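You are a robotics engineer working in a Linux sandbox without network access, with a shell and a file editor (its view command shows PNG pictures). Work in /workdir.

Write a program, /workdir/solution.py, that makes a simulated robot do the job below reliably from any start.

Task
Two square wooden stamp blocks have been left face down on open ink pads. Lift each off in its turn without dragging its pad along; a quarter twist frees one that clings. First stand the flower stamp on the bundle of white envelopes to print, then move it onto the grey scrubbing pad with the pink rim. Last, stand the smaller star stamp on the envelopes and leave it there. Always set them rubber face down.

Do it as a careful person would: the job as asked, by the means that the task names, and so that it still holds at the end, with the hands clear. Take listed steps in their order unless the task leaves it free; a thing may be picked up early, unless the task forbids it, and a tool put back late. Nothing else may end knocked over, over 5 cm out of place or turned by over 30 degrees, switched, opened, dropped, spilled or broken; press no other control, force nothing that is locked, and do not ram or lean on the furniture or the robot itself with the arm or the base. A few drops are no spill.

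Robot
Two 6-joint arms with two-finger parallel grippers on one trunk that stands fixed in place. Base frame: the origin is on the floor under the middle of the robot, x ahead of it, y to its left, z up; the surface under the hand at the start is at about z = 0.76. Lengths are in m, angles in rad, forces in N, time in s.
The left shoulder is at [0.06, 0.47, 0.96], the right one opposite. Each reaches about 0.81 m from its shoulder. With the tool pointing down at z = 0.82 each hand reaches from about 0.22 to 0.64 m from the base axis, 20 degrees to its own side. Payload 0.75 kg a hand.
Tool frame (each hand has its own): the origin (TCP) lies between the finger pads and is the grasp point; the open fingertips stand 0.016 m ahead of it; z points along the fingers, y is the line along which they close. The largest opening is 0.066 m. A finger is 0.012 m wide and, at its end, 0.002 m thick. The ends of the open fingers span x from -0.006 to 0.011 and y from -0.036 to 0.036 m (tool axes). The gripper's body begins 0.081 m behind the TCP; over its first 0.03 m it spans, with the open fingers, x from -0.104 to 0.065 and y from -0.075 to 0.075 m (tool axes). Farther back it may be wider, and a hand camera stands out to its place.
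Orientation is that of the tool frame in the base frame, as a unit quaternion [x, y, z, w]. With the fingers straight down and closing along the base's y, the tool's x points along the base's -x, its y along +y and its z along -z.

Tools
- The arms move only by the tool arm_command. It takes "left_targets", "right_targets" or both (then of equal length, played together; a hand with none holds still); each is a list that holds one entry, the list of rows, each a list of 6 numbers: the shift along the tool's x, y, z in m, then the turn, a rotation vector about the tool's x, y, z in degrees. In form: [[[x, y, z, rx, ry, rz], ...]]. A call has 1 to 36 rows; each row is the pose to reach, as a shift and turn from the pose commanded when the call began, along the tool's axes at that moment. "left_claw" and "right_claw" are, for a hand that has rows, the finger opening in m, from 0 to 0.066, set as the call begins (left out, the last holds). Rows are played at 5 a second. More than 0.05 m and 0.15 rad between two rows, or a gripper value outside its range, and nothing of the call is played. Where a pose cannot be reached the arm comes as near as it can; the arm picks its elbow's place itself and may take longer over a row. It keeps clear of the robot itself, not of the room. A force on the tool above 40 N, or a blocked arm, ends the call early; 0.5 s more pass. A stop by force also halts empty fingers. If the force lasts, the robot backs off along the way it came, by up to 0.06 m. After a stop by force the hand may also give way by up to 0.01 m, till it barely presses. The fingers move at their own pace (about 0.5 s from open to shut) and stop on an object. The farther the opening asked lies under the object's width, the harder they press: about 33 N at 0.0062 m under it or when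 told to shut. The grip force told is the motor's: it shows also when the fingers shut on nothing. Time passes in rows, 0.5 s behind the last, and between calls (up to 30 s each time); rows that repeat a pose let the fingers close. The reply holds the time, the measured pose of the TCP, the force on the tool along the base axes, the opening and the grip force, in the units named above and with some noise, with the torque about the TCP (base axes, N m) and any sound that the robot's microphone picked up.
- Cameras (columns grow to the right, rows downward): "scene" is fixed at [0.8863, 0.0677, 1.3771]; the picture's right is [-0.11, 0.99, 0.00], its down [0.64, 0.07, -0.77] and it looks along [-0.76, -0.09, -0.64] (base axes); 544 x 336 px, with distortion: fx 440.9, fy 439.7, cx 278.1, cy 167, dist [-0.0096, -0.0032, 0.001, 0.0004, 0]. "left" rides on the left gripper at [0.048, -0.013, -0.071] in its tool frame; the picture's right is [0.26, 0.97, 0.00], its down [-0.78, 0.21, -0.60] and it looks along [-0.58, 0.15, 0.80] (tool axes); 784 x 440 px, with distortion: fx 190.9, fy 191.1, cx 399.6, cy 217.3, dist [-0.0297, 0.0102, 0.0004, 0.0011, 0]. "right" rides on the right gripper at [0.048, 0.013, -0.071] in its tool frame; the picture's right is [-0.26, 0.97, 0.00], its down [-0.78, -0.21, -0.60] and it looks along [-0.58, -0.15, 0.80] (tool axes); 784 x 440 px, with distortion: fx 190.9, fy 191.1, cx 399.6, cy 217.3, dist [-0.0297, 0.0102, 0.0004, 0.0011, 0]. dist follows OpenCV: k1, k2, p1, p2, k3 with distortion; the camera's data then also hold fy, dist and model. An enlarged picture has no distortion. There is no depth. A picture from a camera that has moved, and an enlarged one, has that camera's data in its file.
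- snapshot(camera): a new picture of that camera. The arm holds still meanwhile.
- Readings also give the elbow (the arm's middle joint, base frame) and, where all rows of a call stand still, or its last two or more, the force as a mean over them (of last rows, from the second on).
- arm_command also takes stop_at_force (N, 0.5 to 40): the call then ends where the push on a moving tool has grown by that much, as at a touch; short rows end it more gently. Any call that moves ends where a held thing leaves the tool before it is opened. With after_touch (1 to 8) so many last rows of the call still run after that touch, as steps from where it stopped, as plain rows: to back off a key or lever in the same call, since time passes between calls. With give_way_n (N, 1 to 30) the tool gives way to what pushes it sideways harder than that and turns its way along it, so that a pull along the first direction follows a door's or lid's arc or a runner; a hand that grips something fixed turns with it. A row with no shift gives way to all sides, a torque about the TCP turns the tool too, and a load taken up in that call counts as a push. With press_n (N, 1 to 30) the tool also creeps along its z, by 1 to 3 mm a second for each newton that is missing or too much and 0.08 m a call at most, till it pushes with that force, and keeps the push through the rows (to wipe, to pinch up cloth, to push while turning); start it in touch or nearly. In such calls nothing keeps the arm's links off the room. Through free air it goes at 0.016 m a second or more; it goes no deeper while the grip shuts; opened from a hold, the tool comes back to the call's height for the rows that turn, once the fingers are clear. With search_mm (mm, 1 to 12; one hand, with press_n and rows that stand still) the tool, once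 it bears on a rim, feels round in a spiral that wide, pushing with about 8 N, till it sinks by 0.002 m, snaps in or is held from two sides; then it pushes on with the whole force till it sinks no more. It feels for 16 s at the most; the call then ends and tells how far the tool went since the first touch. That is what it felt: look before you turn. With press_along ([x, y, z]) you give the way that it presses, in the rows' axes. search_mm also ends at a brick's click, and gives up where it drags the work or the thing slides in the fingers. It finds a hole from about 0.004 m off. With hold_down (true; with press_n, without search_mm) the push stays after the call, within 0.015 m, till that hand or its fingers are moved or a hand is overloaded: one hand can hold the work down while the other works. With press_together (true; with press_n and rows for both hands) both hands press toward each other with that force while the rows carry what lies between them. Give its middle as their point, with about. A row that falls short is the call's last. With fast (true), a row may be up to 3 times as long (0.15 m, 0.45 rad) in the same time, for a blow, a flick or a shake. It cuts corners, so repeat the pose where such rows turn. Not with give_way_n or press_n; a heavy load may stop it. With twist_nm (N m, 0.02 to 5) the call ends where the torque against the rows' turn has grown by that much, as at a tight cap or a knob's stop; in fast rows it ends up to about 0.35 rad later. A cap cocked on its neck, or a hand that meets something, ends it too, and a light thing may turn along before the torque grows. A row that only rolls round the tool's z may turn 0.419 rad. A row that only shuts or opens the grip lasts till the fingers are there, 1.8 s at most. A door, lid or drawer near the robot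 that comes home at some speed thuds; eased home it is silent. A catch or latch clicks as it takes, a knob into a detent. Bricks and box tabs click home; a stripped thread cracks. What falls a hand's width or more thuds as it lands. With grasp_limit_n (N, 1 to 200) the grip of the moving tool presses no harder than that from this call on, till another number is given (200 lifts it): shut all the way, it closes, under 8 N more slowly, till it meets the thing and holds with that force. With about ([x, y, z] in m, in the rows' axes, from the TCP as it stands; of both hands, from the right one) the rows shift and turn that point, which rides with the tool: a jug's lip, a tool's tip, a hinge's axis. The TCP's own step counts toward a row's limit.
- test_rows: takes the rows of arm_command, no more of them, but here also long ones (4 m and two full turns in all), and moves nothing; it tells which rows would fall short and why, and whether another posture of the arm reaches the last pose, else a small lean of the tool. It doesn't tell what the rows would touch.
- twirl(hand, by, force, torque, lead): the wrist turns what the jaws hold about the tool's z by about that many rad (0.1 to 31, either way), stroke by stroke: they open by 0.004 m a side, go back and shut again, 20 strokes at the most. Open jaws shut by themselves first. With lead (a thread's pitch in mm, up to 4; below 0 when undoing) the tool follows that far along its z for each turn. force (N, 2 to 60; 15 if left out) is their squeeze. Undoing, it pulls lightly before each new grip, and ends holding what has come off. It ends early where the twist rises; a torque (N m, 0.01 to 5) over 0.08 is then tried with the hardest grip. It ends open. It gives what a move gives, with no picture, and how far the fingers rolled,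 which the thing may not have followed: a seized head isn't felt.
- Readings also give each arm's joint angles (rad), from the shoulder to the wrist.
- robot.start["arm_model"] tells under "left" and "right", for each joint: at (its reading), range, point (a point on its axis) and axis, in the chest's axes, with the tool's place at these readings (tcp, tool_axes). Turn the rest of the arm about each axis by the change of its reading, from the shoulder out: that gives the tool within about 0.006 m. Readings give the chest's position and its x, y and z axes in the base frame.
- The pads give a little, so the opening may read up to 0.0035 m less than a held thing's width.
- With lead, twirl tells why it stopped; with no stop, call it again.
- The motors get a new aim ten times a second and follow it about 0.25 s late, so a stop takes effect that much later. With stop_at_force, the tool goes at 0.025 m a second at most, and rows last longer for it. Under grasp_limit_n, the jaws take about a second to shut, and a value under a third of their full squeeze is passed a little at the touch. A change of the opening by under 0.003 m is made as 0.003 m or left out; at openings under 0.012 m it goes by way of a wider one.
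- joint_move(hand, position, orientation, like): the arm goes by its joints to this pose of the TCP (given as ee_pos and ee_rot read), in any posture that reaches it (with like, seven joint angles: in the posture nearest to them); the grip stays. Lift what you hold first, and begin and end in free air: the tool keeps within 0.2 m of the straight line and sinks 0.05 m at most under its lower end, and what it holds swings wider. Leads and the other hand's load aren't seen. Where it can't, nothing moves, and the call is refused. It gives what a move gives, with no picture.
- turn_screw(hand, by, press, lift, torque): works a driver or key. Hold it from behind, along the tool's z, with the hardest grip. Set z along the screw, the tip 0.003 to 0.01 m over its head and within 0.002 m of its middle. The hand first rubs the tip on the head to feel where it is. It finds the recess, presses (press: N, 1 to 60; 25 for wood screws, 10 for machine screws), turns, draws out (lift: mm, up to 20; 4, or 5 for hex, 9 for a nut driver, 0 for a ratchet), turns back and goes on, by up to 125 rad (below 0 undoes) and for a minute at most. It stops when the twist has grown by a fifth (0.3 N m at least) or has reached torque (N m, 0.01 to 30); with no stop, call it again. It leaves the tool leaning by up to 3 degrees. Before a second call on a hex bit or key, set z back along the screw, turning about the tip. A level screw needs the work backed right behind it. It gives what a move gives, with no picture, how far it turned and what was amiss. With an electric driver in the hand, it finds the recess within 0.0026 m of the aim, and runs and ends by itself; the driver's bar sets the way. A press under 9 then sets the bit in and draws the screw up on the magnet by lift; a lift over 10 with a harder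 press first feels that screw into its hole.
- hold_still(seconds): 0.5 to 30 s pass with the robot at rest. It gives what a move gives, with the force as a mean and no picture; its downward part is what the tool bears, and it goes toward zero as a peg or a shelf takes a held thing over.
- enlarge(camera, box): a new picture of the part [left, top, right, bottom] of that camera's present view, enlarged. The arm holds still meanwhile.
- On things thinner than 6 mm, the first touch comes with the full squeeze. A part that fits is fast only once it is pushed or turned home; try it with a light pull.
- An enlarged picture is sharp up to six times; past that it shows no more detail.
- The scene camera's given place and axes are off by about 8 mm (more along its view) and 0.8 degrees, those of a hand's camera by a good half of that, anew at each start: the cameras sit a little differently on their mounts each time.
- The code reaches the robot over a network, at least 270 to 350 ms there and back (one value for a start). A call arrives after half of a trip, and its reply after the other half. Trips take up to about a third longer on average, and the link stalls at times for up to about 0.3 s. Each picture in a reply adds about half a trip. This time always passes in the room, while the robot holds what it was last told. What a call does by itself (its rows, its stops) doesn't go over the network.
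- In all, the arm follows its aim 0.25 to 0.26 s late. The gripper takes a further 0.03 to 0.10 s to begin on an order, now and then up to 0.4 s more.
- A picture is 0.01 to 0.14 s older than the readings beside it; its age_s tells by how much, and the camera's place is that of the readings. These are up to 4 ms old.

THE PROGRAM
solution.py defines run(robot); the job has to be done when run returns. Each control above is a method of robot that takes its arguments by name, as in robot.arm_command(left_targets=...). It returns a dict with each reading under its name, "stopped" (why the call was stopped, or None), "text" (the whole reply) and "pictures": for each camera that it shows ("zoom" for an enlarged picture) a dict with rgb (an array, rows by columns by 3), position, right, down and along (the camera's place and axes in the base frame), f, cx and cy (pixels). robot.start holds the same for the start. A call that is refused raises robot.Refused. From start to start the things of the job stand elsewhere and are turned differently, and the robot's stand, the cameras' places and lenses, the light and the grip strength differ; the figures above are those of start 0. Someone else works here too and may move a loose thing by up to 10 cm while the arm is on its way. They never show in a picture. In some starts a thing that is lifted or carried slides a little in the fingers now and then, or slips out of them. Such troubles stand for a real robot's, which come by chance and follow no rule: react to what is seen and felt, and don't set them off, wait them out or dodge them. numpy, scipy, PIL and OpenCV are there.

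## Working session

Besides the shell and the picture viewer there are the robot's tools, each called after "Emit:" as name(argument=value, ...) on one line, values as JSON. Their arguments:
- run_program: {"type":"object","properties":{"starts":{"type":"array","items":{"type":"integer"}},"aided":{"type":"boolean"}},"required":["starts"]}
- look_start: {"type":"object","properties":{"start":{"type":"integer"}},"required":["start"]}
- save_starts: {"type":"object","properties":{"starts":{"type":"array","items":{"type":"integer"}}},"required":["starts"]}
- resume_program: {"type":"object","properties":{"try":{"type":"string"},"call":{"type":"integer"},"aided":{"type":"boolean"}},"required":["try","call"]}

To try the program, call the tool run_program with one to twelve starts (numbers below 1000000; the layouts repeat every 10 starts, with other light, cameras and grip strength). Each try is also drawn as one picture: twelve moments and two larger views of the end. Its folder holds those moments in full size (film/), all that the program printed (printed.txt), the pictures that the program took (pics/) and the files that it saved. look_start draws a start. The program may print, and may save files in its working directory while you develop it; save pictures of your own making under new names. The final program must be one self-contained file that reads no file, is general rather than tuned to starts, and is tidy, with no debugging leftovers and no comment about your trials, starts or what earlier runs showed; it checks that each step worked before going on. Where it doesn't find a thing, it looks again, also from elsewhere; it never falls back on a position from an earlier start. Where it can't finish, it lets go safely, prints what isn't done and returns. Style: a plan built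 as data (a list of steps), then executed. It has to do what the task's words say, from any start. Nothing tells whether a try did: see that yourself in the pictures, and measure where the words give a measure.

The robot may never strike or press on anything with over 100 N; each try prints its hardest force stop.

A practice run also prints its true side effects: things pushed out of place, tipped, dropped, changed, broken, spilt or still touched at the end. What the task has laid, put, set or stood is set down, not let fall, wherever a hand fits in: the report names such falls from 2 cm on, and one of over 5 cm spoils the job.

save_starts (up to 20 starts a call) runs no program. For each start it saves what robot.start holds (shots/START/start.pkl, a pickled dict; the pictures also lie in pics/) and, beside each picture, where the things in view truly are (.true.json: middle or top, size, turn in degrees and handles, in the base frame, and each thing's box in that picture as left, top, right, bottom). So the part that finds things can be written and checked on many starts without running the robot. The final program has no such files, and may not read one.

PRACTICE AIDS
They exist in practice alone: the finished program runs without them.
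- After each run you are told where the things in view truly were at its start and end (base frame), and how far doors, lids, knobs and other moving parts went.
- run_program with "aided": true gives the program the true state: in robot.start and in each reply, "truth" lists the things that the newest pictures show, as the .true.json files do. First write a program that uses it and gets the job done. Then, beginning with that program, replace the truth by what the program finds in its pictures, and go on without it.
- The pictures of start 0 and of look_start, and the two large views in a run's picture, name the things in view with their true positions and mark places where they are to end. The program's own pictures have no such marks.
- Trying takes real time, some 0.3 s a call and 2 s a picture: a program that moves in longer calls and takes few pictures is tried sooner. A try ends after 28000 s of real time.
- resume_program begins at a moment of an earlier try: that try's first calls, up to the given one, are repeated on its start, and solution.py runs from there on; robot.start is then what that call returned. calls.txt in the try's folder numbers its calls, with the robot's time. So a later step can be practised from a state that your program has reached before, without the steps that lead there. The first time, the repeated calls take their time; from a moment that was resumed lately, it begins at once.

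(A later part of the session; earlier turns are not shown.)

View /workdir/view/t.png

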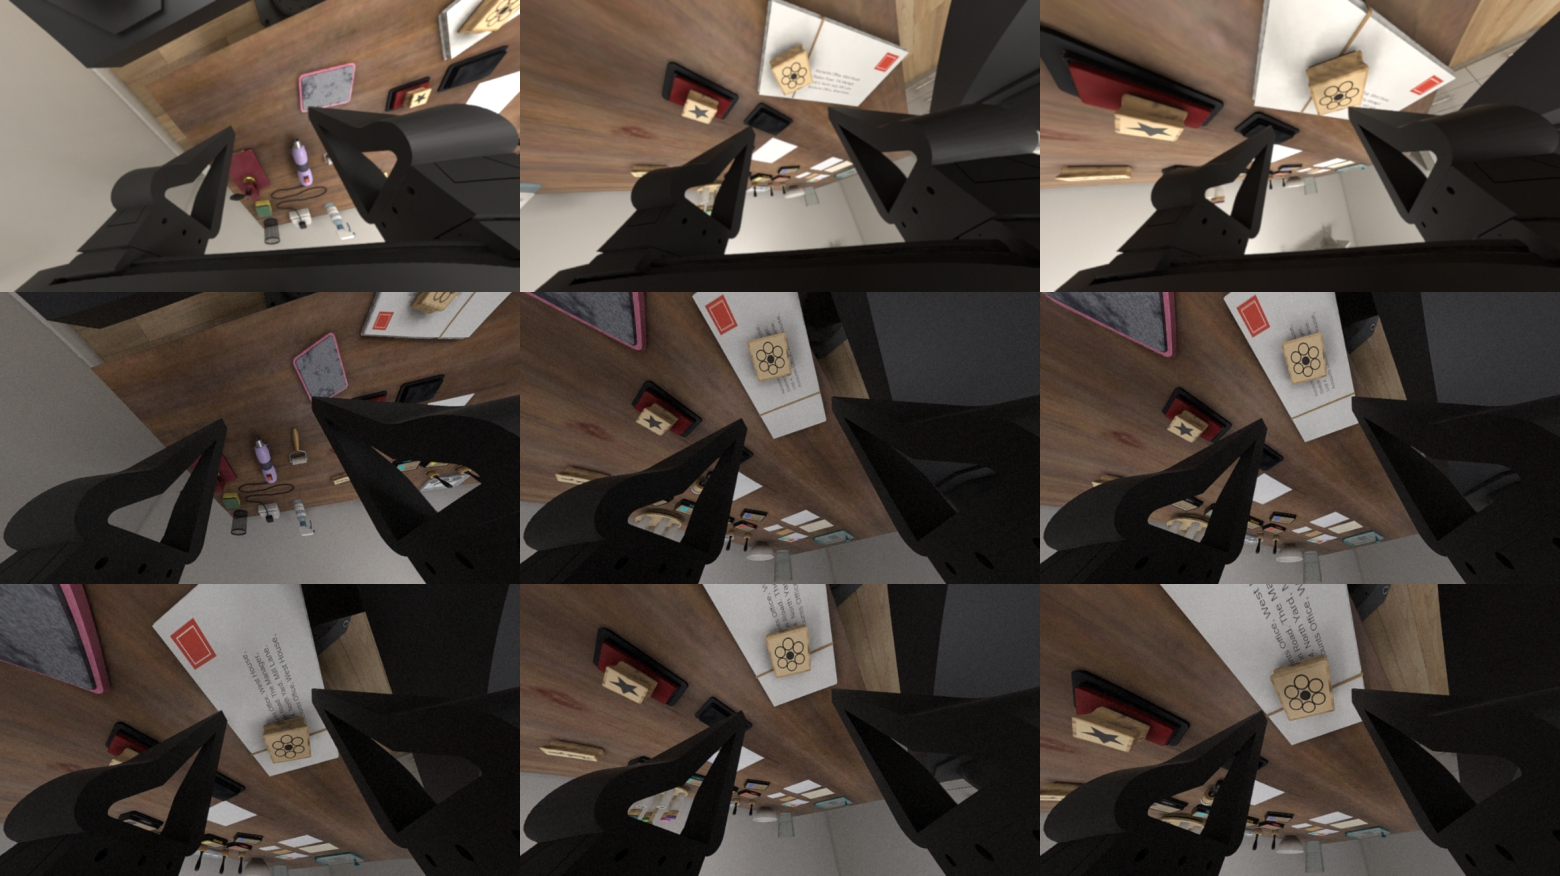

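Emit:
run_program(starts=[210,211,212,213,214,215,216,217,218,219])

```text
start 210: the program ran to its end; ended at 130 s after 88 calls; force stops 0; side effects: none; picture: runs/022_start210/film.png
truly, at the start (base frame, m): flower stamp middle [0.47, 0.17, 0.787], turned -90.0 degrees; bundle of envelopes middle [0.307, 0.049, 0.767], turned 69.0 degrees; stamp scrubbing pad middle [0.402, -0.149, 0.767], turned 3.0 degrees; star stamp middle [0.48, 0.04, 0.787], turned -90.0 degrees; blue ink pad middle [0.47, 0.17, 0.768], turned -90.0 degrees; ink roller middle [0.567, -0.17, 0.767], turned -90.0 degrees; red ink pad middle [0.48, 0.04, 0.768], turned -90.0 degrees; rubber roller middle [0.635, -0.17, 0.776], turned to 1.8 degrees (shut 0.0, open 360.0); craft heat tool middle [0.596, -0.285, 0.785], turned -90.0 degrees; heat tool switch middle [0.655, -0.286, 0.815], turned to -12.0 degrees (shut -12.0, open 12.0); blending tool for blue ink middle [0.603, 0.194, 0.773], turned -84.0 degrees; white card with a blue corner middle [0.589, 0.276, 0.761], its own corners [[0.52, 0.331, 0.76], [0.519, 0.223, 0.76], [0.659, 0.222, 0.76], [0.659, 0.33, 0.76]], 100% lying open; embosser lever middle [0.567, -0.49, 0.875], turned to -0.0 degrees (shut 0.0, open 33.0)
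truly, at the end (base frame, m): flower stamp middle [0.404, -0.147, 0.786], turned -134.0 degrees; bundle of envelopes middle [0.307, 0.049, 0.767], turned 69.0 degrees; stamp scrubbing pad middle [0.403, -0.148, 0.767], turned 3.0 degrees; star stamp middle [0.31, 0.062, 0.786], turned -61.0 degrees; embosser lever middle [0.567, -0.49, 0.875], turned to -0.0 degrees (shut 0.0, open 33.0); blue ink pad middle [0.47, 0.17, 0.768], turned -90.0 degrees; craft heat tool middle [0.596, -0.285, 0.785], turned -90.0 degrees; white card with a blue corner middle [0.589, 0.276, 0.761], its own corners [[0.52, 0.331, 0.76], [0.519, 0.223, 0.76], [0.659, 0.222, 0.76], [0.659, 0.33, 0.76]], 100% lying open; ink roller middle [0.567, -0.17, 0.767], turned -90.0 degrees; heat tool switch middle [0.655, -0.286, 0.815], turned to -12.0 degrees (shut -12.0, open 12.0); seal embosser middle [0.587, -0.49, 0.803], turned -90.0 degrees; blending tool for blue ink middle [0.603, 0.194, 0.773], turned -84.0 degrees; embosser die middle [0.61, -0.49, 0.783], slid to -0.0 (shut 0.0, open 0.008); red ink pad middle [0.476, 0.039, 0.768], turned -90.0 degrees; blue foam pad middle [0.642, 0.199, 0.779], turned -84.0 degrees; rubber roller middle [0.635, -0.17, 0.776], turned to 1.8 degrees (shut 0.0, open 360.0)
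truly, parts that move: rubber roller turns from 0 (shut) to 360 (open) degrees: 1.8 at the start, 1.8 to 1.8 on the way, 1.8 at the end; heat tool switch turns from -12 (shut) to 12 (open) degrees: -12 at the start, -12 to -12 on the way, -12 at the end; embosser lever turns from 0 (shut) to 33 (open) degrees: -0 at the start, -0 to -0 on the way, -0 at the end; embosser die slides from 0 (shut) to 8 (open) mm: -0 at the start, -0 to -0 on the way, -0 at the end
Done: both stamps stand where they should.

start 211: the program ran to its end; ended at 147 s after 96 calls; force stops 0; side effects: none; picture: runs/022_start211/film.png
truly, at the start (base frame, m): flower stamp middle [0.47, 0.17, 0.787], turned -90.0 degrees; bundle of envelopes middle [0.311, 0.123, 0.767], turned 71.0 degrees; stamp scrubbing pad middle [0.328, -0.147, 0.767], turned -142.0 degrees; star stamp middle [0.48, 0.04, 0.787], turned -90.0 degrees; blue ink pad middle [0.47, 0.17, 0.768], turned -90.0 degrees; red ink pad middle [0.48, 0.04, 0.768], turned -90.0 degrees; white card with a blue corner middle [0.589, 0.277, 0.761], its own corners [[0.52, 0.331, 0.76], [0.519, 0.223, 0.76], [0.659, 0.222, 0.76], [0.659, 0.33, 0.76]], 100% lying open; blending tool for blue ink middle [0.603, 0.194, 0.773], turned -84.0 degrees; ink roller middle [0.567, -0.17, 0.767], turned -90.0 degrees; blue foam pad middle [0.642, 0.199, 0.779], turned -84.0 degrees
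truly, at the end (base frame, m): flower stamp middle [0.33, -0.148, 0.786], turned -102.0 degrees; bundle of envelopes middle [0.312, 0.122, 0.767], turned 71.0 degrees; stamp scrubbing pad middle [0.329, -0.146, 0.767], turned -142.0 degrees; star stamp middle [0.319, 0.138, 0.786], turned -138.0 degrees; embosser lever middle [0.568, -0.49, 0.875], turned to -0.0 degrees (shut 0.0, open 33.0); blue ink pad middle [0.47, 0.171, 0.768], turned -90.0 degrees; white card with a blue corner middle [0.589, 0.277, 0.761], its own corners [[0.52, 0.331, 0.76], [0.519, 0.223, 0.76], [0.659, 0.222, 0.76], [0.659, 0.33, 0.76]], 100% lying open; craft heat tool middle [0.596, -0.285, 0.785], turned -90.0 degrees; ink roller middle [0.567, -0.17, 0.767], turned -90.0 degrees; heat tool switch middle [0.655, -0.286, 0.815], turned to -12.0 degrees (shut -12.0, open 12.0); seal embosser middle [0.587, -0.49, 0.803], turned -90.0 degrees; embosser die middle [0.61, -0.49, 0.783], slid to -0.0 (shut 0.0, open 0.008); blending tool for blue ink middle [0.603, 0.194, 0.773], turned -84.0 degrees; red ink pad middle [0.48, 0.041, 0.768], turned -90.0 degrees; rubber roller middle [0.635, -0.17, 0.776], turned to 1.8 degrees (shut 0.0, open 360.0)
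truly, parts that move: embosser lever turns from 0 (shut) to 33 (open) degrees: -0 at the start, -0 to -0 on the way, -0 at the end; heat tool switch turns from -12 (shut) to 12 (open) degrees: -12 at the start, -12 to -12 on the way, -12 at the end; embosser die slides from 0 (shut) to 8 (open) mm: -0 at the start, -0 to -0 on the way, -0 at the end; rubber roller turns from 0 (shut) to 360 (open) degrees: 1.8 at the start, 1.8 to 1.8 on the way, 1.8 at the end
Done: both stamps stand where they should.

start 212: the program ran to its end; ended at 138 s after 89 calls; force stops 0; side effects: none; picture: runs/022_start212/film.png
truly, at the start (base frame, m): flower stamp middle [0.47, 0.17, 0.787], turned -90.0 degrees; bundle of envelopes middle [0.292, 0.139, 0.767], turned -94.0 degrees; stamp scrubbing pad middle [0.359, -0.15, 0.767], turned -24.0 degrees; star stamp middle [0.48, 0.04, 0.787], turned -90.0 degrees; blue ink pad middle [0.47, 0.17, 0.768], turned -90.0 degrees; white card with a blue corner middle [0.589, 0.276, 0.761], its own corners [[0.52, 0.331, 0.76], [0.519, 0.223, 0.76], [0.659, 0.222, 0.76], [0.659, 0.33, 0.76]], 100% lying open; blending tool for blue ink middle [0.603, 0.194, 0.773], turned -84.0 degrees; red ink pad middle [0.48, 0.04, 0.768], turned -90.0 degrees; blue foam pad middle [0.642, 0.199, 0.779], turned -84.0 degrees; ink roller middle [0.567, -0.17, 0.767], turned -90.0 degrees; rubber roller middle [0.635, -0.17, 0.776], turned to 1.8 degrees (shut 0.0, open 360.0); blue ink pad lid middle [0.684, 0.451, 0.767], turned -64.0 degrees; craft heat tool middle [0.596, -0.285, 0.785], turned -90.0 degrees; heat tool switch middle [0.655, -0.286, 0.815], turned to -12.0 degrees (shut -12.0, open 12.0); teal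 ink pad lid middle [0.8, 0.26, 0.772], turned -87.0 degrees; teal ink pad middle [0.8, 0.26, 0.768], turned -87.0 degrees
truly, at the end (base frame, m): flower stamp middle [0.359, -0.149, 0.786], turned -117.0 degrees; bundle of envelopes middle [0.294, 0.137, 0.767], turned -94.0 degrees; stamp scrubbing pad middle [0.36, -0.149, 0.767], turned -24.0 degrees; star stamp middle [0.292, 0.147, 0.786], turned -139.0 degrees; embosser lever middle [0.567, -0.49, 0.875], turned to -0.0 degrees (shut 0.0, open 33.0); blue ink pad middle [0.47, 0.171, 0.768], turned -90.0 degrees; craft heat tool middle [0.596, -0.285, 0.785], turned -90.0 degrees; ink roller middle [0.567, -0.17, 0.767], turned -90.0 degrees; white card with a blue corner middle [0.589, 0.276, 0.761], its own corners [[0.52, 0.331, 0.76], [0.519, 0.223, 0.76], [0.659, 0.222, 0.76], [0.659, 0.33, 0.76]], 100% lying open; heat tool switch middle [0.655, -0.286, 0.815], turned to -12.0 degrees (shut -12.0, open 12.0); seal embosser middle [0.587, -0.49, 0.803], turned -90.0 degrees; embosser die middle [0.61, -0.49, 0.783], slid to -0.0 (shut 0.0, open 0.008); blending tool for blue ink middle [0.603, 0.194, 0.773], turned -84.0 degrees; red ink pad middle [0.479, 0.044, 0.768], turned -90.0 degrees; blue foam pad middle [0.642, 0.199, 0.779], turned -84.0 degrees; rubber roller middle [0.635, -0.17, 0.776], turned to 1.8 degrees (shut 0.0, open 360.0)
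truly, parts that move: rubber roller turns from 0 (shut) to 360 (open) degrees: 1.8 at the start, 1.8 to 1.8 on the way, 1.8 at the end; heat tool switch turns from -12 (shut) to 12 (open) degrees: -12 at the start, -12 to -12 on the way, -12 at the end; embosser lever turns from 0 (shut) to 33 (open) degrees: -0 at the start, -0 to -0 on the way, -0 at the end; embosser die slides from 0 (shut) to 8 (open) mm: -0 at the start, -0 to -0 on the way, -0 at the end
Done: both stamps stand where they should.

start 213: the program ran to its end; ended at 145 s after 93 calls; force stops 0; side effects: none; picture: runs/022_start213/film.png
truly, at the start (base frame, m): flower stamp middle [0.47, 0.07, 0.787], turned -90.0 degrees; bundle of envelopes middle [0.281, 0.014, 0.767], turned -106.0 degrees; stamp scrubbing pad middle [0.362, -0.19, 0.767], turned -160.0 degrees; star stamp middle [0.48, -0.06, 0.787], turned -90.0 degrees; ink roller middle [0.567, -0.27, 0.767], turned -90.0 degrees; blue ink pad middle [0.47, 0.07, 0.768], turned -90.0 degrees; rubber roller middle [0.635, -0.27, 0.776], turned to 1.8 degrees (shut 0.0, open 360.0); red ink pad middle [0.48, -0.06, 0.768], turned -90.0 degrees; craft heat tool middle [0.596, -0.385, 0.785], turned -90.0 degrees; white card with a blue corner middle [0.589, 0.177, 0.761], its own corners [[0.52, 0.231, 0.76], [0.519, 0.123, 0.76], [0.659, 0.122, 0.76], [0.659, 0.23, 0.76]], 100% lying open; heat tool switch middle [0.655, -0.386, 0.815], turned to -12.0 degrees (shut -12.0, open 12.0); blending tool for blue ink middle [0.603, 0.094, 0.773], turned -84.0 degrees; blue foam pad middle [0.642, 0.099, 0.779], turned -84.0 degrees; embosser lever middle [0.568, -0.59, 0.875], turned to -0.0 degrees (shut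 0.0, open 33.0); blue ink pad lid middle [0.684, 0.351, 0.767], turned -64.0 degrees; seal embosser middle [0.587, -0.59, 0.803], turned -90.0 degrees
truly, at the end (base frame, m): flower stamp middle [0.364, -0.192, 0.786], turned -48.0 degrees; bundle of envelopes middle [0.285, 0.017, 0.767], turned -106.0 degrees; stamp scrubbing pad middle [0.364, -0.188, 0.767], turned -160.0 degrees; star stamp middle [0.282, 0.007, 0.786], turned -114.0 degrees; ink roller middle [0.567, -0.27, 0.767], turned -90.0 degrees; craft heat tool middle [0.596, -0.385, 0.785], turned -90.0 degrees; embosser lever middle [0.568, -0.59, 0.875], turned to -0.0 degrees (shut 0.0, open 33.0); blue ink pad middle [0.467, 0.07, 0.768], turned -90.0 degrees; heat tool switch middle [0.655, -0.386, 0.815], turned to -12.0 degrees (shut -12.0, open 12.0); red ink pad middle [0.478, -0.06, 0.768], turned -90.0 degrees; rubber roller middle [0.635, -0.27, 0.776], turned to 1.8 degrees (shut 0.0, open 360.0); white card with a blue corner middle [0.589, 0.177, 0.761], its own corners [[0.52, 0.231, 0.76], [0.519, 0.123, 0.76], [0.659, 0.122, 0.76], [0.659, 0.23, 0.76]], 100% lying open; blank white card middle [0.575, 0.525, 0.761], its own corners [[0.502, 0.575, 0.76], [0.508, 0.467, 0.76], [0.648, 0.475, 0.76], [0.642, 0.583, 0.76]], 100% lying open
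truly, parts that move: rubber roller turns from 0 (shut) to 360 (open) degrees: 1.8 at the start, 1.8 to 1.8 on the way, 1.8 at the end; heat tool switch turns from -12 (shut) to 12 (open) degrees: -12 at the start, -12 to -12 on the way, -12 at the end; embosser lever turns from 0 (shut) to 33 (open) degrees: -0 at the start, -0 to -0 on the way, -0 at the end
Done: both stamps stand where they should.

start 214: the program ran to its end; ended at 222 s after 135 calls; force stops 0; side effects: none; picture: runs/022_start214/film.png
truly, at the start (base frame, m): flower stamp middle [0.47, 0.17, 0.787], turned -90.0 degrees; bundle of envelopes middle [0.29, 0.095, 0.767], turned -85.0 degrees; stamp scrubbing pad middle [0.401, -0.155, 0.767], turned 147.0 degrees; star stamp middle [0.48, 0.04, 0.787], turned -90.0 degrees; blue ink pad middle [0.47, 0.17, 0.768], turned -90.0 degrees; red ink pad middle [0.48, 0.04, 0.768], turned -90.0 degrees; ink roller middle [0.567, -0.17, 0.767], turned -90.0 degrees; white card with a blue corner middle [0.589, 0.276, 0.761], its own corners [[0.52, 0.331, 0.76], [0.519, 0.223, 0.76], [0.659, 0.222, 0.76], [0.659, 0.33, 0.76]], 100% lying open; blending tool for blue ink middle [0.603, 0.194, 0.773], turned -84.0 degrees; rubber roller middle [0.635, -0.17, 0.776], turned to 1.8 degrees (shut 0.0, open 360.0); blue foam pad middle [0.642, 0.199, 0.779], turned -84.0 degrees; craft heat tool middle [0.596, -0.285, 0.785], turned -90.0 degrees; heat tool switch middle [0.655, -0.286, 0.815], turned to -12.0 degrees (shut -12.0, open 12.0)
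truly, at the end (base frame, m): flower stamp middle [0.4, -0.152, 0.786], turned -131.0 degrees; bundle of envelopes middle [0.29, 0.094, 0.767], turned -85.0 degrees; stamp scrubbing pad middle [0.403, -0.153, 0.767], turned 147.0 degrees; star stamp middle [0.286, 0.111, 0.786], turned -64.0 degrees; embosser lever middle [0.567, -0.49, 0.875], turned to -0.0 degrees (shut 0.0, open 33.0); blue ink pad middle [0.469, 0.17, 0.768], turned -90.0 degrees; white card with a blue corner middle [0.589, 0.276, 0.761], its own corners [[0.52, 0.331, 0.76], [0.519, 0.223, 0.76], [0.659, 0.222, 0.76], [0.659, 0.33, 0.76]], 100% lying open; craft heat tool middle [0.596, -0.285, 0.785], turned -90.0 degrees; ink roller middle [0.567, -0.17, 0.767], turned -90.0 degrees; heat tool switch middle [0.655, -0.286, 0.815], turned to -12.0 degrees (shut -12.0, open 12.0); blending tool for blue ink middle [0.603, 0.194, 0.773], turned -84.0 degrees; seal embosser middle [0.587, -0.49, 0.803], turned -90.0 degrees; embosser die middle [0.61, -0.49, 0.783], slid to -0.0 (shut 0.0, open 0.008); red ink pad middle [0.477, 0.04, 0.768], turned -90.0 degrees; blue foam pad middle [0.642, 0.199, 0.779], turned -84.0 degrees; rubber roller middle [0.635, -0.17, 0.776], turned to 1.8 degrees (shut 0.0, open 360.0)
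truly, parts that move: rubber roller turns from 0 (shut) to 360 (open) degrees: 1.8 at the start, 1.8 to 1.8 on the way, 1.8 at the end; heat tool switch turns from -12 (shut) to 12 (open) degrees: -12 at the start, -12 to -12 on the way, -12 at the end; embosser lever turns from 0 (shut) to 33 (open) degrees: -0 at the start, -0 to -0 on the way, -0 at the end; embosser die slides from 0 (shut) to 8 (open) mm: -0 at the start, -0 to -0 on the way, -0 at the end
Trying to stand the flower stamp on the scrubbing pad: the right hand does not see the flower stamp where it was.
Done: both stamps stand where they should.

start 215: the program ran to its end; ended at 144 s after 89 calls; force stops 0; side effects: none; picture: runs/022_start215/film.png
truly, at the start (base frame, m): flower stamp middle [0.47, 0.17, 0.787], turned -90.0 degrees; bundle of envelopes middle [0.336, 0.165, 0.767], turned -98.0 degrees; stamp scrubbing pad middle [0.402, -0.107, 0.767], turned -128.0 degrees; star stamp middle [0.48, 0.04, 0.787], turned -90.0 degrees; blue ink pad middle [0.47, 0.17, 0.768], turned -90.0 degrees; red ink pad middle [0.48, 0.04, 0.768], turned -90.0 degrees; white card with a blue corner middle [0.589, 0.277, 0.761], its own corners [[0.52, 0.331, 0.76], [0.519, 0.223, 0.76], [0.659, 0.222, 0.76], [0.659, 0.33, 0.76]], 100% lying open; blending tool for blue ink middle [0.603, 0.194, 0.773], turned -84.0 degrees; blue foam pad middle [0.642, 0.199, 0.779], turned -84.0 degrees; ink roller middle [0.567, -0.17, 0.767], turned -90.0 degrees
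truly, at the end (base frame, m): flower stamp middle [0.403, -0.11, 0.786], turned -115.0 degrees; bundle of envelopes middle [0.338, 0.163, 0.767], turned -98.0 degrees; stamp scrubbing pad middle [0.402, -0.107, 0.767], turned -128.0 degrees; star stamp middle [0.336, 0.175, 0.786], turned -131.0 degrees; embosser lever middle [0.568, -0.49, 0.875], turned to -0.0 degrees (shut 0.0, open 33.0); blue ink pad middle [0.47, 0.17, 0.768], turned -90.0 degrees; white card with a blue corner middle [0.589, 0.277, 0.761], its own corners [[0.52, 0.331, 0.76], [0.519, 0.223, 0.76], [0.659, 0.222, 0.76], [0.659, 0.33, 0.76]], 100% lying open; craft heat tool middle [0.596, -0.285, 0.785], turned -90.0 degrees; ink roller middle [0.567, -0.17, 0.767], turned -90.0 degrees; heat tool switch middle [0.655, -0.286, 0.815], turned to -12.0 degrees (shut -12.0, open 12.0); seal embosser middle [0.587, -0.49, 0.803], turned -90.0 degrees; embosser die middle [0.61, -0.49, 0.783], slid to -0.0 (shut 0.0, open 0.008); blending tool for blue ink middle [0.603, 0.194, 0.773], turned -84.0 degrees; red ink pad middle [0.48, 0.04, 0.768], turned -90.0 degrees; blue foam pad middle [0.642, 0.199, 0.779], turned -84.0 degrees; rubber roller middle [0.635, -0.17, 0.776], turned to 1.8 degrees (shut 0.0, open 360.0)
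truly, parts that move: heat tool switch turns from -12 (shut) to 12 (open) degrees: -12 at the start, -12 to -12 on the way, -12 at the end; embosser die slides from 0 (shut) to 8 (open) mm: -0 at the start, -0 to -0 on the way, -0 at the end; rubber roller turns from 0 (shut) to 360 (open) degrees: 1.8 at the start, 1.8 to 1.8 on the way, 1.8 at the end; embosser lever turns from 0 (shut) to 33 (open) degrees: -0 at the start, -0 to -0 on the way, -0 at the end
Done: both stamps stand where they should.

start 216: the program ran to its end; ended at 146 s after 92 calls; force stops 0; side effects: none; picture: runs/022_start216/film.png
truly, at the start (base frame, m): flower stamp middle [0.47, 0.17, 0.787], turned -90.0 degrees; bundle of envelopes middle [0.31, 0.113, 0.767], turned -79.0 degrees; stamp scrubbing pad middle [0.386, -0.189, 0.767], turned 34.0 degrees; star stamp middle [0.48, 0.04, 0.787], turned -90.0 degrees; red ink pad middle [0.48, 0.04, 0.768], turned -90.0 degrees; ink roller middle [0.567, -0.17, 0.767], turned -90.0 degrees; blue ink pad middle [0.47, 0.17, 0.768], turned -90.0 degrees; rubber roller middle [0.635, -0.17, 0.776], turned to 1.8 degrees (shut 0.0, open 360.0); craft heat tool middle [0.596, -0.285, 0.785], turned -90.0 degrees; heat tool switch middle [0.655, -0.286, 0.815], turned to -12.0 degrees (shut -12.0, open 12.0); blending tool for blue ink middle [0.603, 0.194, 0.773], turned -84.0 degrees; white card with a blue corner middle [0.589, 0.277, 0.761], its own corners [[0.52, 0.331, 0.76], [0.519, 0.223, 0.76], [0.659, 0.222, 0.76], [0.659, 0.33, 0.76]], 100% lying open; blue foam pad middle [0.642, 0.199, 0.779], turned -84.0 degrees
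truly, at the end (base frame, m): flower stamp middle [0.387, -0.188, 0.786], turned -137.0 degrees; bundle of envelopes middle [0.312, 0.109, 0.767], turned -79.0 degrees; stamp scrubbing pad middle [0.389, -0.186, 0.767], turned 34.0 degrees; star stamp middle [0.307, 0.118, 0.786], turned -142.0 degrees; blue ink pad middle [0.47, 0.169, 0.768], turned -90.0 degrees; embosser lever middle [0.568, -0.49, 0.875], turned to -0.0 degrees (shut 0.0, open 33.0); white card with a blue corner middle [0.589, 0.277, 0.761], its own corners [[0.52, 0.331, 0.76], [0.519, 0.223, 0.76], [0.659, 0.222, 0.76], [0.659, 0.33, 0.76]], 100% lying open; craft heat tool middle [0.596, -0.285, 0.785], turned -90.0 degrees; ink roller middle [0.567, -0.17, 0.767], turned -90.0 degrees; heat tool switch middle [0.655, -0.286, 0.815], turned to -12.0 degrees (shut -12.0, open 12.0); blending tool for blue ink middle [0.603, 0.194, 0.773], turned -84.0 degrees; red ink pad middle [0.48, 0.042, 0.768], turned -90.0 degrees; seal embosser middle [0.587, -0.49, 0.803], turned -90.0 degrees; embosser die middle [0.61, -0.49, 0.783], slid to -0.0 (shut 0.0, open 0.008); blue foam pad middle [0.642, 0.199, 0.779], turned -84.0 degrees; rubber roller middle [0.635, -0.17, 0.776], turned to 1.8 degrees (shut 0.0, open 360.0)
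truly, parts that move: rubber roller turns from 0 (shut) to 360 (open) degrees: 1.8 at the start, 1.8 to 1.8 on the way, 1.8 at the end; heat tool switch turns from -12 (shut) to 12 (open) degrees: -12 at the start, -12 to -12 on the way, -12 at the end; embosser lever turns from 0 (shut) to 33 (open) degrees: -0 at the start, -0 to -0 on the way, -0 at the end; embosser die slides from 0 (shut) to 8 (open) mm: -0 at the start, -0 to -0 on the way, -0 at the end
Done: both stamps stand where they should.

start 217: the program ran to its end; ended at 208 s after 121 calls; force stops 0; side effects: none; picture: runs/022_start217/film.png
truly, at the start (base frame, m): flower stamp middle [0.47, 0.17, 0.787], turned -90.0 degrees; bundle of envelopes middle [0.345, 0.175, 0.767], turned -84.0 degrees; stamp scrubbing pad middle [0.384, -0.184, 0.767], turned 107.0 degrees; star stamp middle [0.48, 0.04, 0.787], turned -90.0 degrees; blue ink pad middle [0.47, 0.17, 0.768], turned -90.0 degrees; white card with a blue corner middle [0.589, 0.276, 0.761], its own corners [[0.52, 0.331, 0.76], [0.519, 0.223, 0.76], [0.659, 0.222, 0.76], [0.659, 0.33, 0.76]], 100% lying open; blending tool for blue ink middle [0.603, 0.194, 0.773], turned -84.0 degrees; blue foam pad middle [0.642, 0.199, 0.779], turned -84.0 degrees; red ink pad middle [0.48, 0.04, 0.768], turned -90.0 degrees; blue ink pad lid middle [0.684, 0.451, 0.767], turned -64.0 degrees; ink roller middle [0.567, -0.17, 0.767], turned -90.0 degrees; teal ink pad lid middle [0.8, 0.26, 0.772], turned -87.0 degrees; teal ink pad middle [0.8, 0.26, 0.768], turned -87.0 degrees; yellow ink pad lid middle [0.804, 0.382, 0.772], turned -97.0 degrees; yellow ink pad middle [0.804, 0.382, 0.768], turned -97.0 degrees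; blank white card middle [0.575, 0.625, 0.761], its own corners [[0.503, 0.675, 0.76], [0.508, 0.567, 0.76], [0.648, 0.575, 0.76], [0.642, 0.682, 0.76]], 100% lying open
truly, at the end (base frame, m): flower stamp middle [0.38, -0.184, 0.786], turned -111.0 degrees; bundle of envelopes middle [0.346, 0.173, 0.767], turned -84.0 degrees; stamp scrubbing pad middle [0.383, -0.185, 0.767], turned 107.0 degrees; star stamp middle [0.341, 0.189, 0.786], turned -119.0 degrees; embosser lever middle [0.567, -0.49, 0.875], turned to -0.0 degrees (shut 0.0, open 33.0); blue ink pad middle [0.471, 0.17, 0.768], turned -90.0 degrees; craft heat tool middle [0.596, -0.285, 0.785], turned -90.0 degrees; white card with a blue corner middle [0.589, 0.276, 0.761], its own corners [[0.52, 0.331, 0.76], [0.519, 0.223, 0.76], [0.659, 0.222, 0.76], [0.659, 0.33, 0.76]], 100% lying open; ink roller middle [0.567, -0.17, 0.767], turned -90.0 degrees; heat tool switch middle [0.655, -0.286, 0.815], turned to -12.0 degrees (shut -12.0, open 12.0); seal embosser middle [0.587, -0.49, 0.803], turned -90.0 degrees; embosser die middle [0.61, -0.49, 0.783], slid to -0.0 (shut 0.0, open 0.008); blending tool for blue ink middle [0.603, 0.194, 0.773], turned -84.0 degrees; red ink pad middle [0.48, 0.041, 0.768], turned -90.0 degrees; blue foam pad middle [0.642, 0.199, 0.779], turned -84.0 degrees; rubber roller middle [0.635, -0.17, 0.776], turned to 1.8 degrees (shut 0.0, open 360.0)
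truly, parts that move: embosser lever turns from 0 (shut) to 33 (open) degrees: -0 at the start, -0 to -0 on the way, -0 at the end; heat tool switch turns from -12 (shut) to 12 (open) degrees: -12 at the start, -12 to -12 on the way, -12 at the end; rubber roller turns from 0 (shut) to 360 (open) degrees: 1.8 at the start, 1.8 to 1.8 on the way, 1.8 at the end; embosser die slides from 0 (shut) to 8 (open) mm: -0 at the start, -0 to -0 on the way, -0 at the end
Trying to stand the flower stamp on the scrubbing pad: the right hand does not see the flower stamp where it was.
Trying to stand the flower stamp on the envelopes: the left arm was stopped: stopped in row 5 (left hand): the held thing left the tool; the commanded pose is now the measured one.
Done: both stamps stand where they should.

start 218: the program ran to its end; ended at 147 s after 94 calls; force stops 0; side effects: none; picture: runs/022_start218/film.png
truly, at the start (base frame, m): flower stamp middle [0.47, 0.17, 0.787], turned -90.0 degrees; bundle of envelopes middle [0.317, 0.179, 0.767], turned 118.0 degrees; stamp scrubbing pad middle [0.384, -0.178, 0.767], turned 83.0 degrees; star stamp middle [0.48, 0.04, 0.787], turned -90.0 degrees; blue ink pad middle [0.47, 0.17, 0.768], turned -90.0 degrees; red ink pad middle [0.48, 0.04, 0.768], turned -90.0 degrees; white card with a blue corner middle [0.589, 0.277, 0.761], its own corners [[0.52, 0.331, 0.76], [0.519, 0.223, 0.76], [0.659, 0.222, 0.76], [0.659, 0.33, 0.76]], 100% lying open; blending tool for blue ink middle [0.603, 0.194, 0.773], turned -84.0 degrees; ink roller middle [0.567, -0.17, 0.767], turned -90.0 degrees; blue foam pad middle [0.642, 0.199, 0.779], turned -84.0 degrees; rubber roller middle [0.635, -0.17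, 0.776], turned to 1.8 degrees (shut 0.0, open 360.0); craft heat tool middle [0.596, -0.285, 0.785], turned -90.0 degrees; heat tool switch middle [0.655, -0.286, 0.815], turned to -12.0 degrees (shut -12.0, open 12.0)
truly, at the end (base frame, m): flower stamp middle [0.389, -0.17, 0.786], turned -98.0 degrees; bundle of envelopes middle [0.318, 0.177, 0.767], turned 118.0 degrees; stamp scrubbing pad middle [0.385, -0.177, 0.767], turned 83.0 degrees; star stamp middle [0.312, 0.193, 0.786], turned -135.0 degrees; embosser lever middle [0.568, -0.49, 0.875], turned to -0.0 degrees (shut 0.0, open 33.0); blue ink pad middle [0.47, 0.171, 0.768], turned -90.0 degrees; white card with a blue corner middle [0.589, 0.277, 0.761], its own corners [[0.52, 0.331, 0.76], [0.519, 0.223, 0.76], [0.659, 0.222, 0.76], [0.659, 0.33, 0.76]], 100% lying open; craft heat tool middle [0.596, -0.285, 0.785], turned -90.0 degrees; ink roller middle [0.567, -0.17, 0.767], turned -90.0 degrees; heat tool switch middle [0.655, -0.286, 0.815], turned to -12.0 degrees (shut -12.0, open 12.0); blending tool for blue ink middle [0.603, 0.194, 0.773], turned -84.0 degrees; seal embosser middle [0.587, -0.49, 0.803], turned -90.0 degrees; embosser die middle [0.61, -0.49, 0.783], slid to -0.0 (shut 0.0, open 0.008); red ink pad middle [0.48, 0.041, 0.768], turned -90.0 degrees; blue foam pad middle [0.642, 0.199, 0.779], turned -84.0 degrees; rubber roller middle [0.635, -0.17, 0.776], turned to 1.8 degrees (shut 0.0, open 360.0)
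truly, parts that move: rubber roller turns from 0 (shut) to 360 (open) degrees: 1.8 at the start, 1.8 to 1.8 on the way, 1.8 at the end; heat tool switch turns from -12 (shut) to 12 (open) degrees: -12 at the start, -12 to -12 on the way, -12 at the end; embosser lever turns from 0 (shut) to 33 (open) degrees: -0 at the start, -0 to -0 on the way, -0 at the end; embosser die slides from 0 (shut) to 8 (open) mm: -0 at the start, -0 to -0 on the way, -0 at the end
Done: both stamps stand where they should.

start 219: the program ran to its end; ended at 181 s after 122 calls; force stops 0; side effects: none; picture: runs/022_start219/film.png
truly, at the start (base frame, m): flower stamp middle [0.47, 0.07, 0.787], turned -90.0 degrees; bundle of envelopes middle [0.35, 0.096, 0.767], turned 88.0 degrees; stamp scrubbing pad middle [0.302, -0.192, 0.767], turned -51.0 degrees; star stamp middle [0.48, -0.06, 0.787], turned -90.0 degrees; blue ink pad middle [0.47, 0.07, 0.768], turned -90.0 degrees; red ink pad middle [0.48, -0.06, 0.768], turned -90.0 degrees; ink roller middle [0.567, -0.27, 0.767], turned -90.0 degrees; white card with a blue corner middle [0.589, 0.176, 0.761], its own corners [[0.52, 0.231, 0.76], [0.519, 0.123, 0.76], [0.659, 0.122, 0.76], [0.659, 0.23, 0.76]], 100% lying open; blending tool for blue ink middle [0.603, 0.094, 0.773], turned -84.0 degrees; blue foam pad middle [0.642, 0.099, 0.779], turned -84.0 degrees; rubber roller middle [0.635, -0.27, 0.776], turned to 1.8 degrees (shut 0.0, open 360.0); craft heat tool middle [0.596, -0.385, 0.785], turned -90.0 degrees
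truly, at the end (base frame, m): flower stamp middle [0.303, -0.19, 0.786], turned -39.0 degrees; bundle of envelopes middle [0.352, 0.097, 0.767], turned 88.0 degrees; stamp scrubbing pad middle [0.303, -0.191, 0.767], turned -51.0 degrees; star stamp middle [0.351, 0.109, 0.786], turned -115.0 degrees; ink roller middle [0.567, -0.27, 0.767], turned -90.0 degrees; craft heat tool middle [0.596, -0.385, 0.785], turned -90.0 degrees; blue ink pad middle [0.47, 0.07, 0.768], turned -90.0 degrees; heat tool switch middle [0.655, -0.386, 0.815], turned to -12.0 degrees (shut -12.0, open 12.0); red ink pad middle [0.474, -0.061, 0.768], turned -90.0 degrees; rubber roller middle [0.635, -0.27, 0.776], turned to 1.8 degrees (shut 0.0, open 360.0); white card with a blue corner middle [0.589, 0.176, 0.761], its own corners [[0.52, 0.231, 0.76], [0.519, 0.123, 0.76], [0.659, 0.122, 0.76], [0.659, 0.23, 0.76]], 100% lying open; blank white card middle [0.575, 0.525, 0.761], its own corners [[0.503, 0.575, 0.76], [0.508, 0.467, 0.76], [0.648, 0.475, 0.76], [0.642, 0.582, 0.76]], 100% lying open; blue ink pad lid middle [0.684, 0.351, 0.767], turned -64.0 degrees
truly, parts that move: rubber roller turns from 0 (shut) to 360 (open) degrees: 1.8 at the start, 1.8 to 1.8 on the way, 1.8 at the end; embosser lever turns from 0 (shut) to 33 (open) degrees: -0 at the start, -0 to -0 on the way, -0 at the end; heat tool switch turns from -12 (shut) to 12 (open) degrees: -12 at the start, -12 to -12 on the way, -12 at the end
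Trying to stand the flower stamp on the envelopes: the left arm was stopped: stopped in row 8 (left hand): the held thing left the tool; the commanded pose is now the measured one.
Trying to stand the flower stamp on the scrubbing pad: the right arm was stopped: stopped in row 3 (right hand): the held thing left the tool; the commanded pose is now the measured one.
Done: both stamps stand where they should.
```

```bash
cd /workdir && cmp solution.py runs/022_start219/solution.py && cmp solution.py runs/021_start100/solution.py && echo same && python3 - <<'E'
import cv2,glob,numpy as np
rows=[]
for s in (214,217,219):
    ims=[]
    for p in sorted(glob.glob(f'runs/022_start{s}/film/*.png')):
        im=cv2.imread(p); h,w=im.shape[:2]; im=cv2.resize(im[int(.3*h):int(.95*h),int(.25*w):int(.85*w)],(250,168))
        cv2.putText(im,f'{s} '+p.split('_')[-1][:-4],(3,14),0,.5,(0,255,255),1); ims.append(im)
    rows+= [np.hstack(ims[:6]),np.hstack(ims[6:12])]
cv2.imwrite('view/films.png',np.vstack(rows))
E
```

```text
same
```

View /workdir/view/films.png

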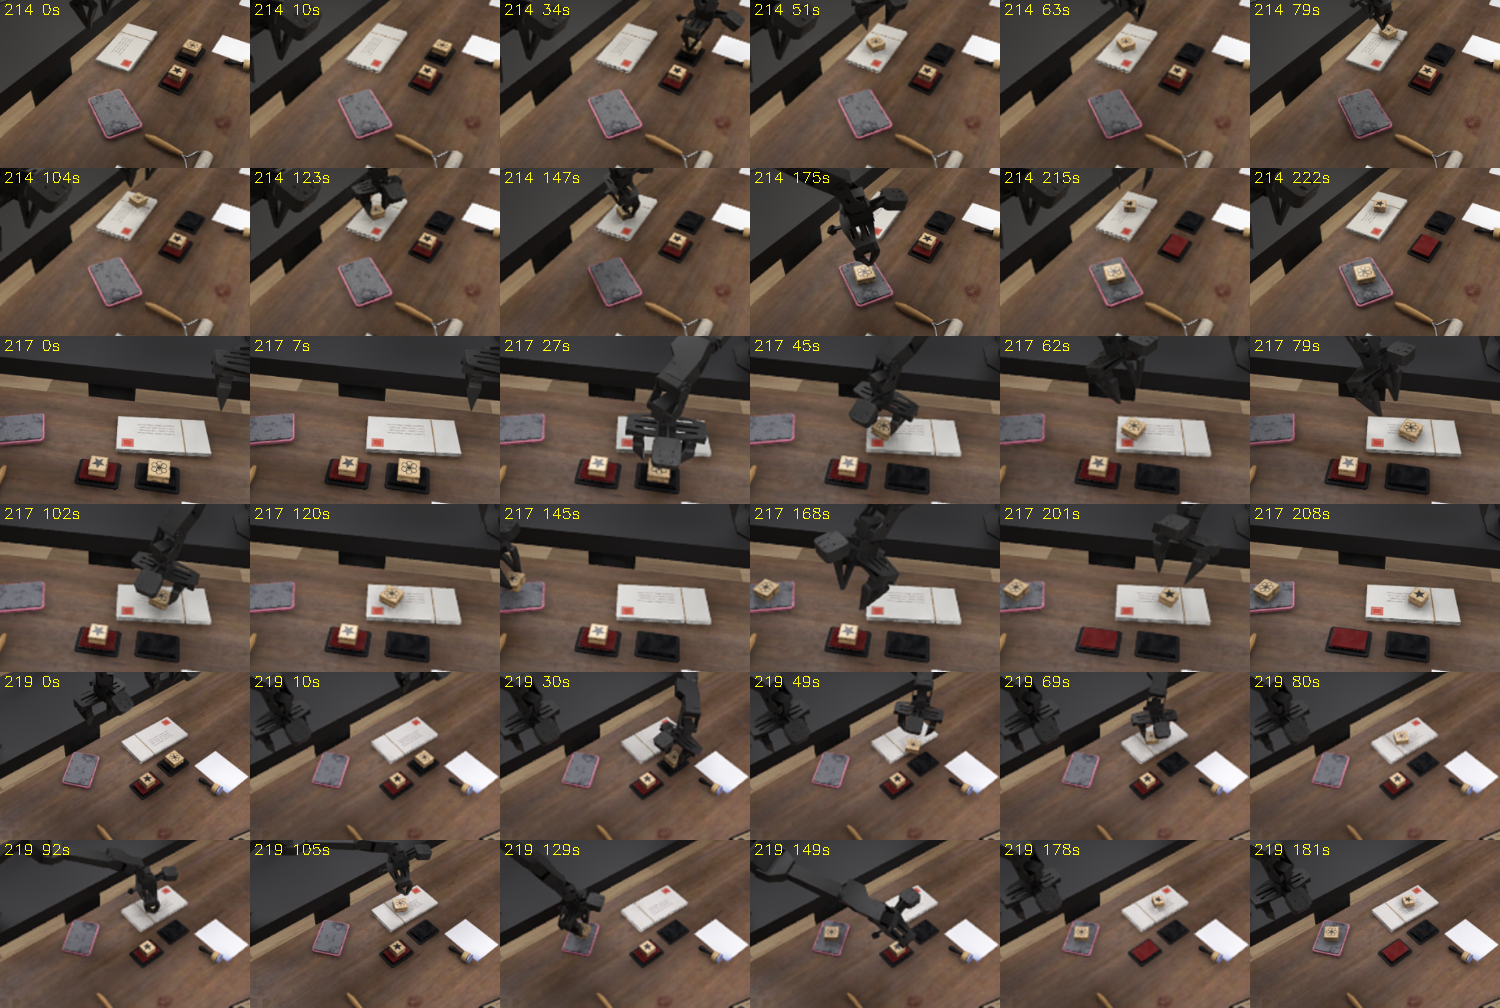

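```bash
cd /workdir && python3 - <<'E'
import cv2,glob,numpy as np,os
ims=[]
for r in sorted(glob.glob('runs/02[12]_start*')):
    P=sorted(glob.glob(r+'/pics/*.png')); names=[os.path.basename(p) for p in P]
    first=next(i for i,n in enumerate(names) if 'left' in n and not n.startswith('000'))
    scenes=[i for i,n in enumerate(names) if i>first and 'scene' in n]
    k=scenes[1] if r.endswith('219') else scenes[0]
    im=cv2.resize(cv2.imread(P[k+1]),(300,186)); cv2.putText(im,r[-3:]+' '+names[k+1][:-4],(3,14),0,.5,(0,255,255),1); ims.append(im)
cv2.imwrite('view/middle.png',np.vstack([np.hstack(ims[i:i+5]) for i in range(0,20,5)]))
E
```

```text
(no output)
```

View /workdir/view/middle.png

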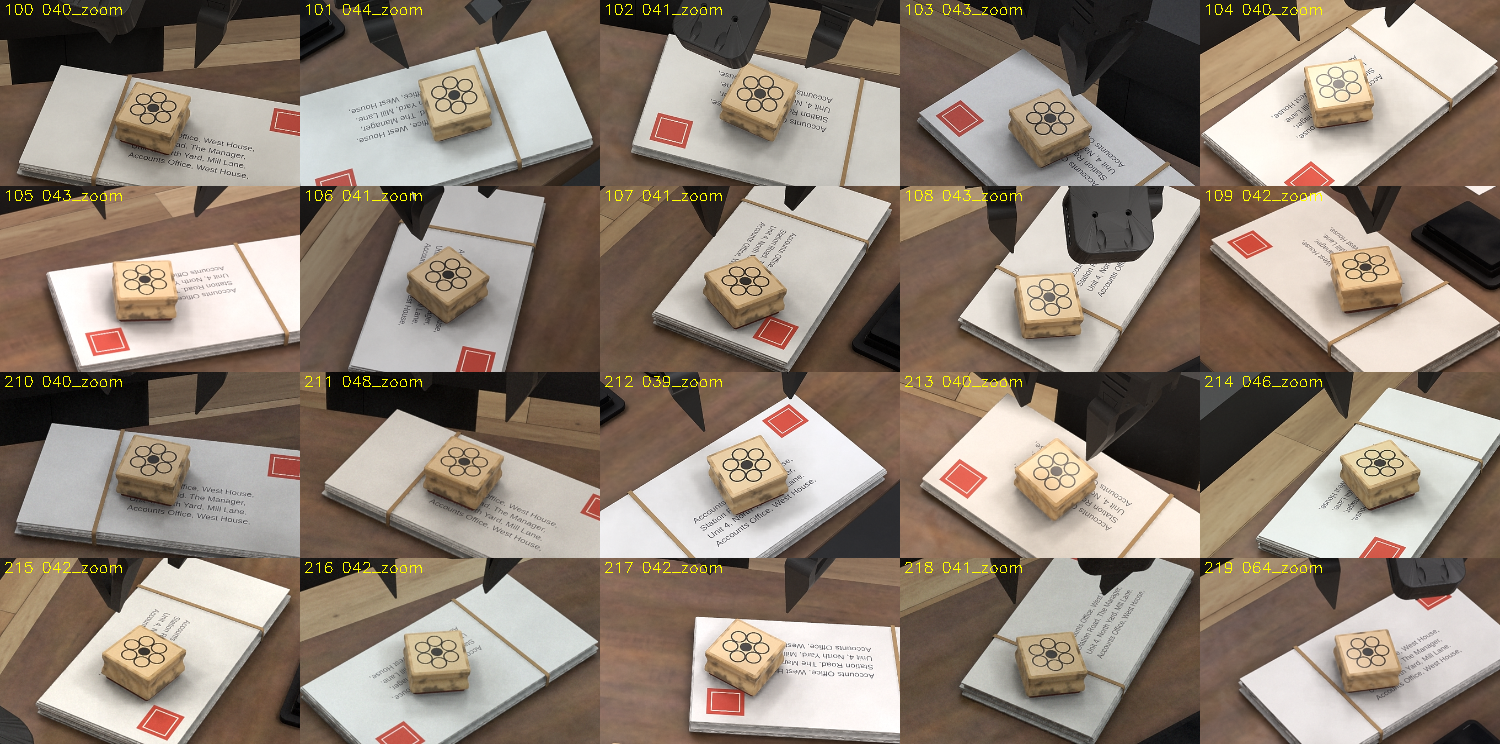

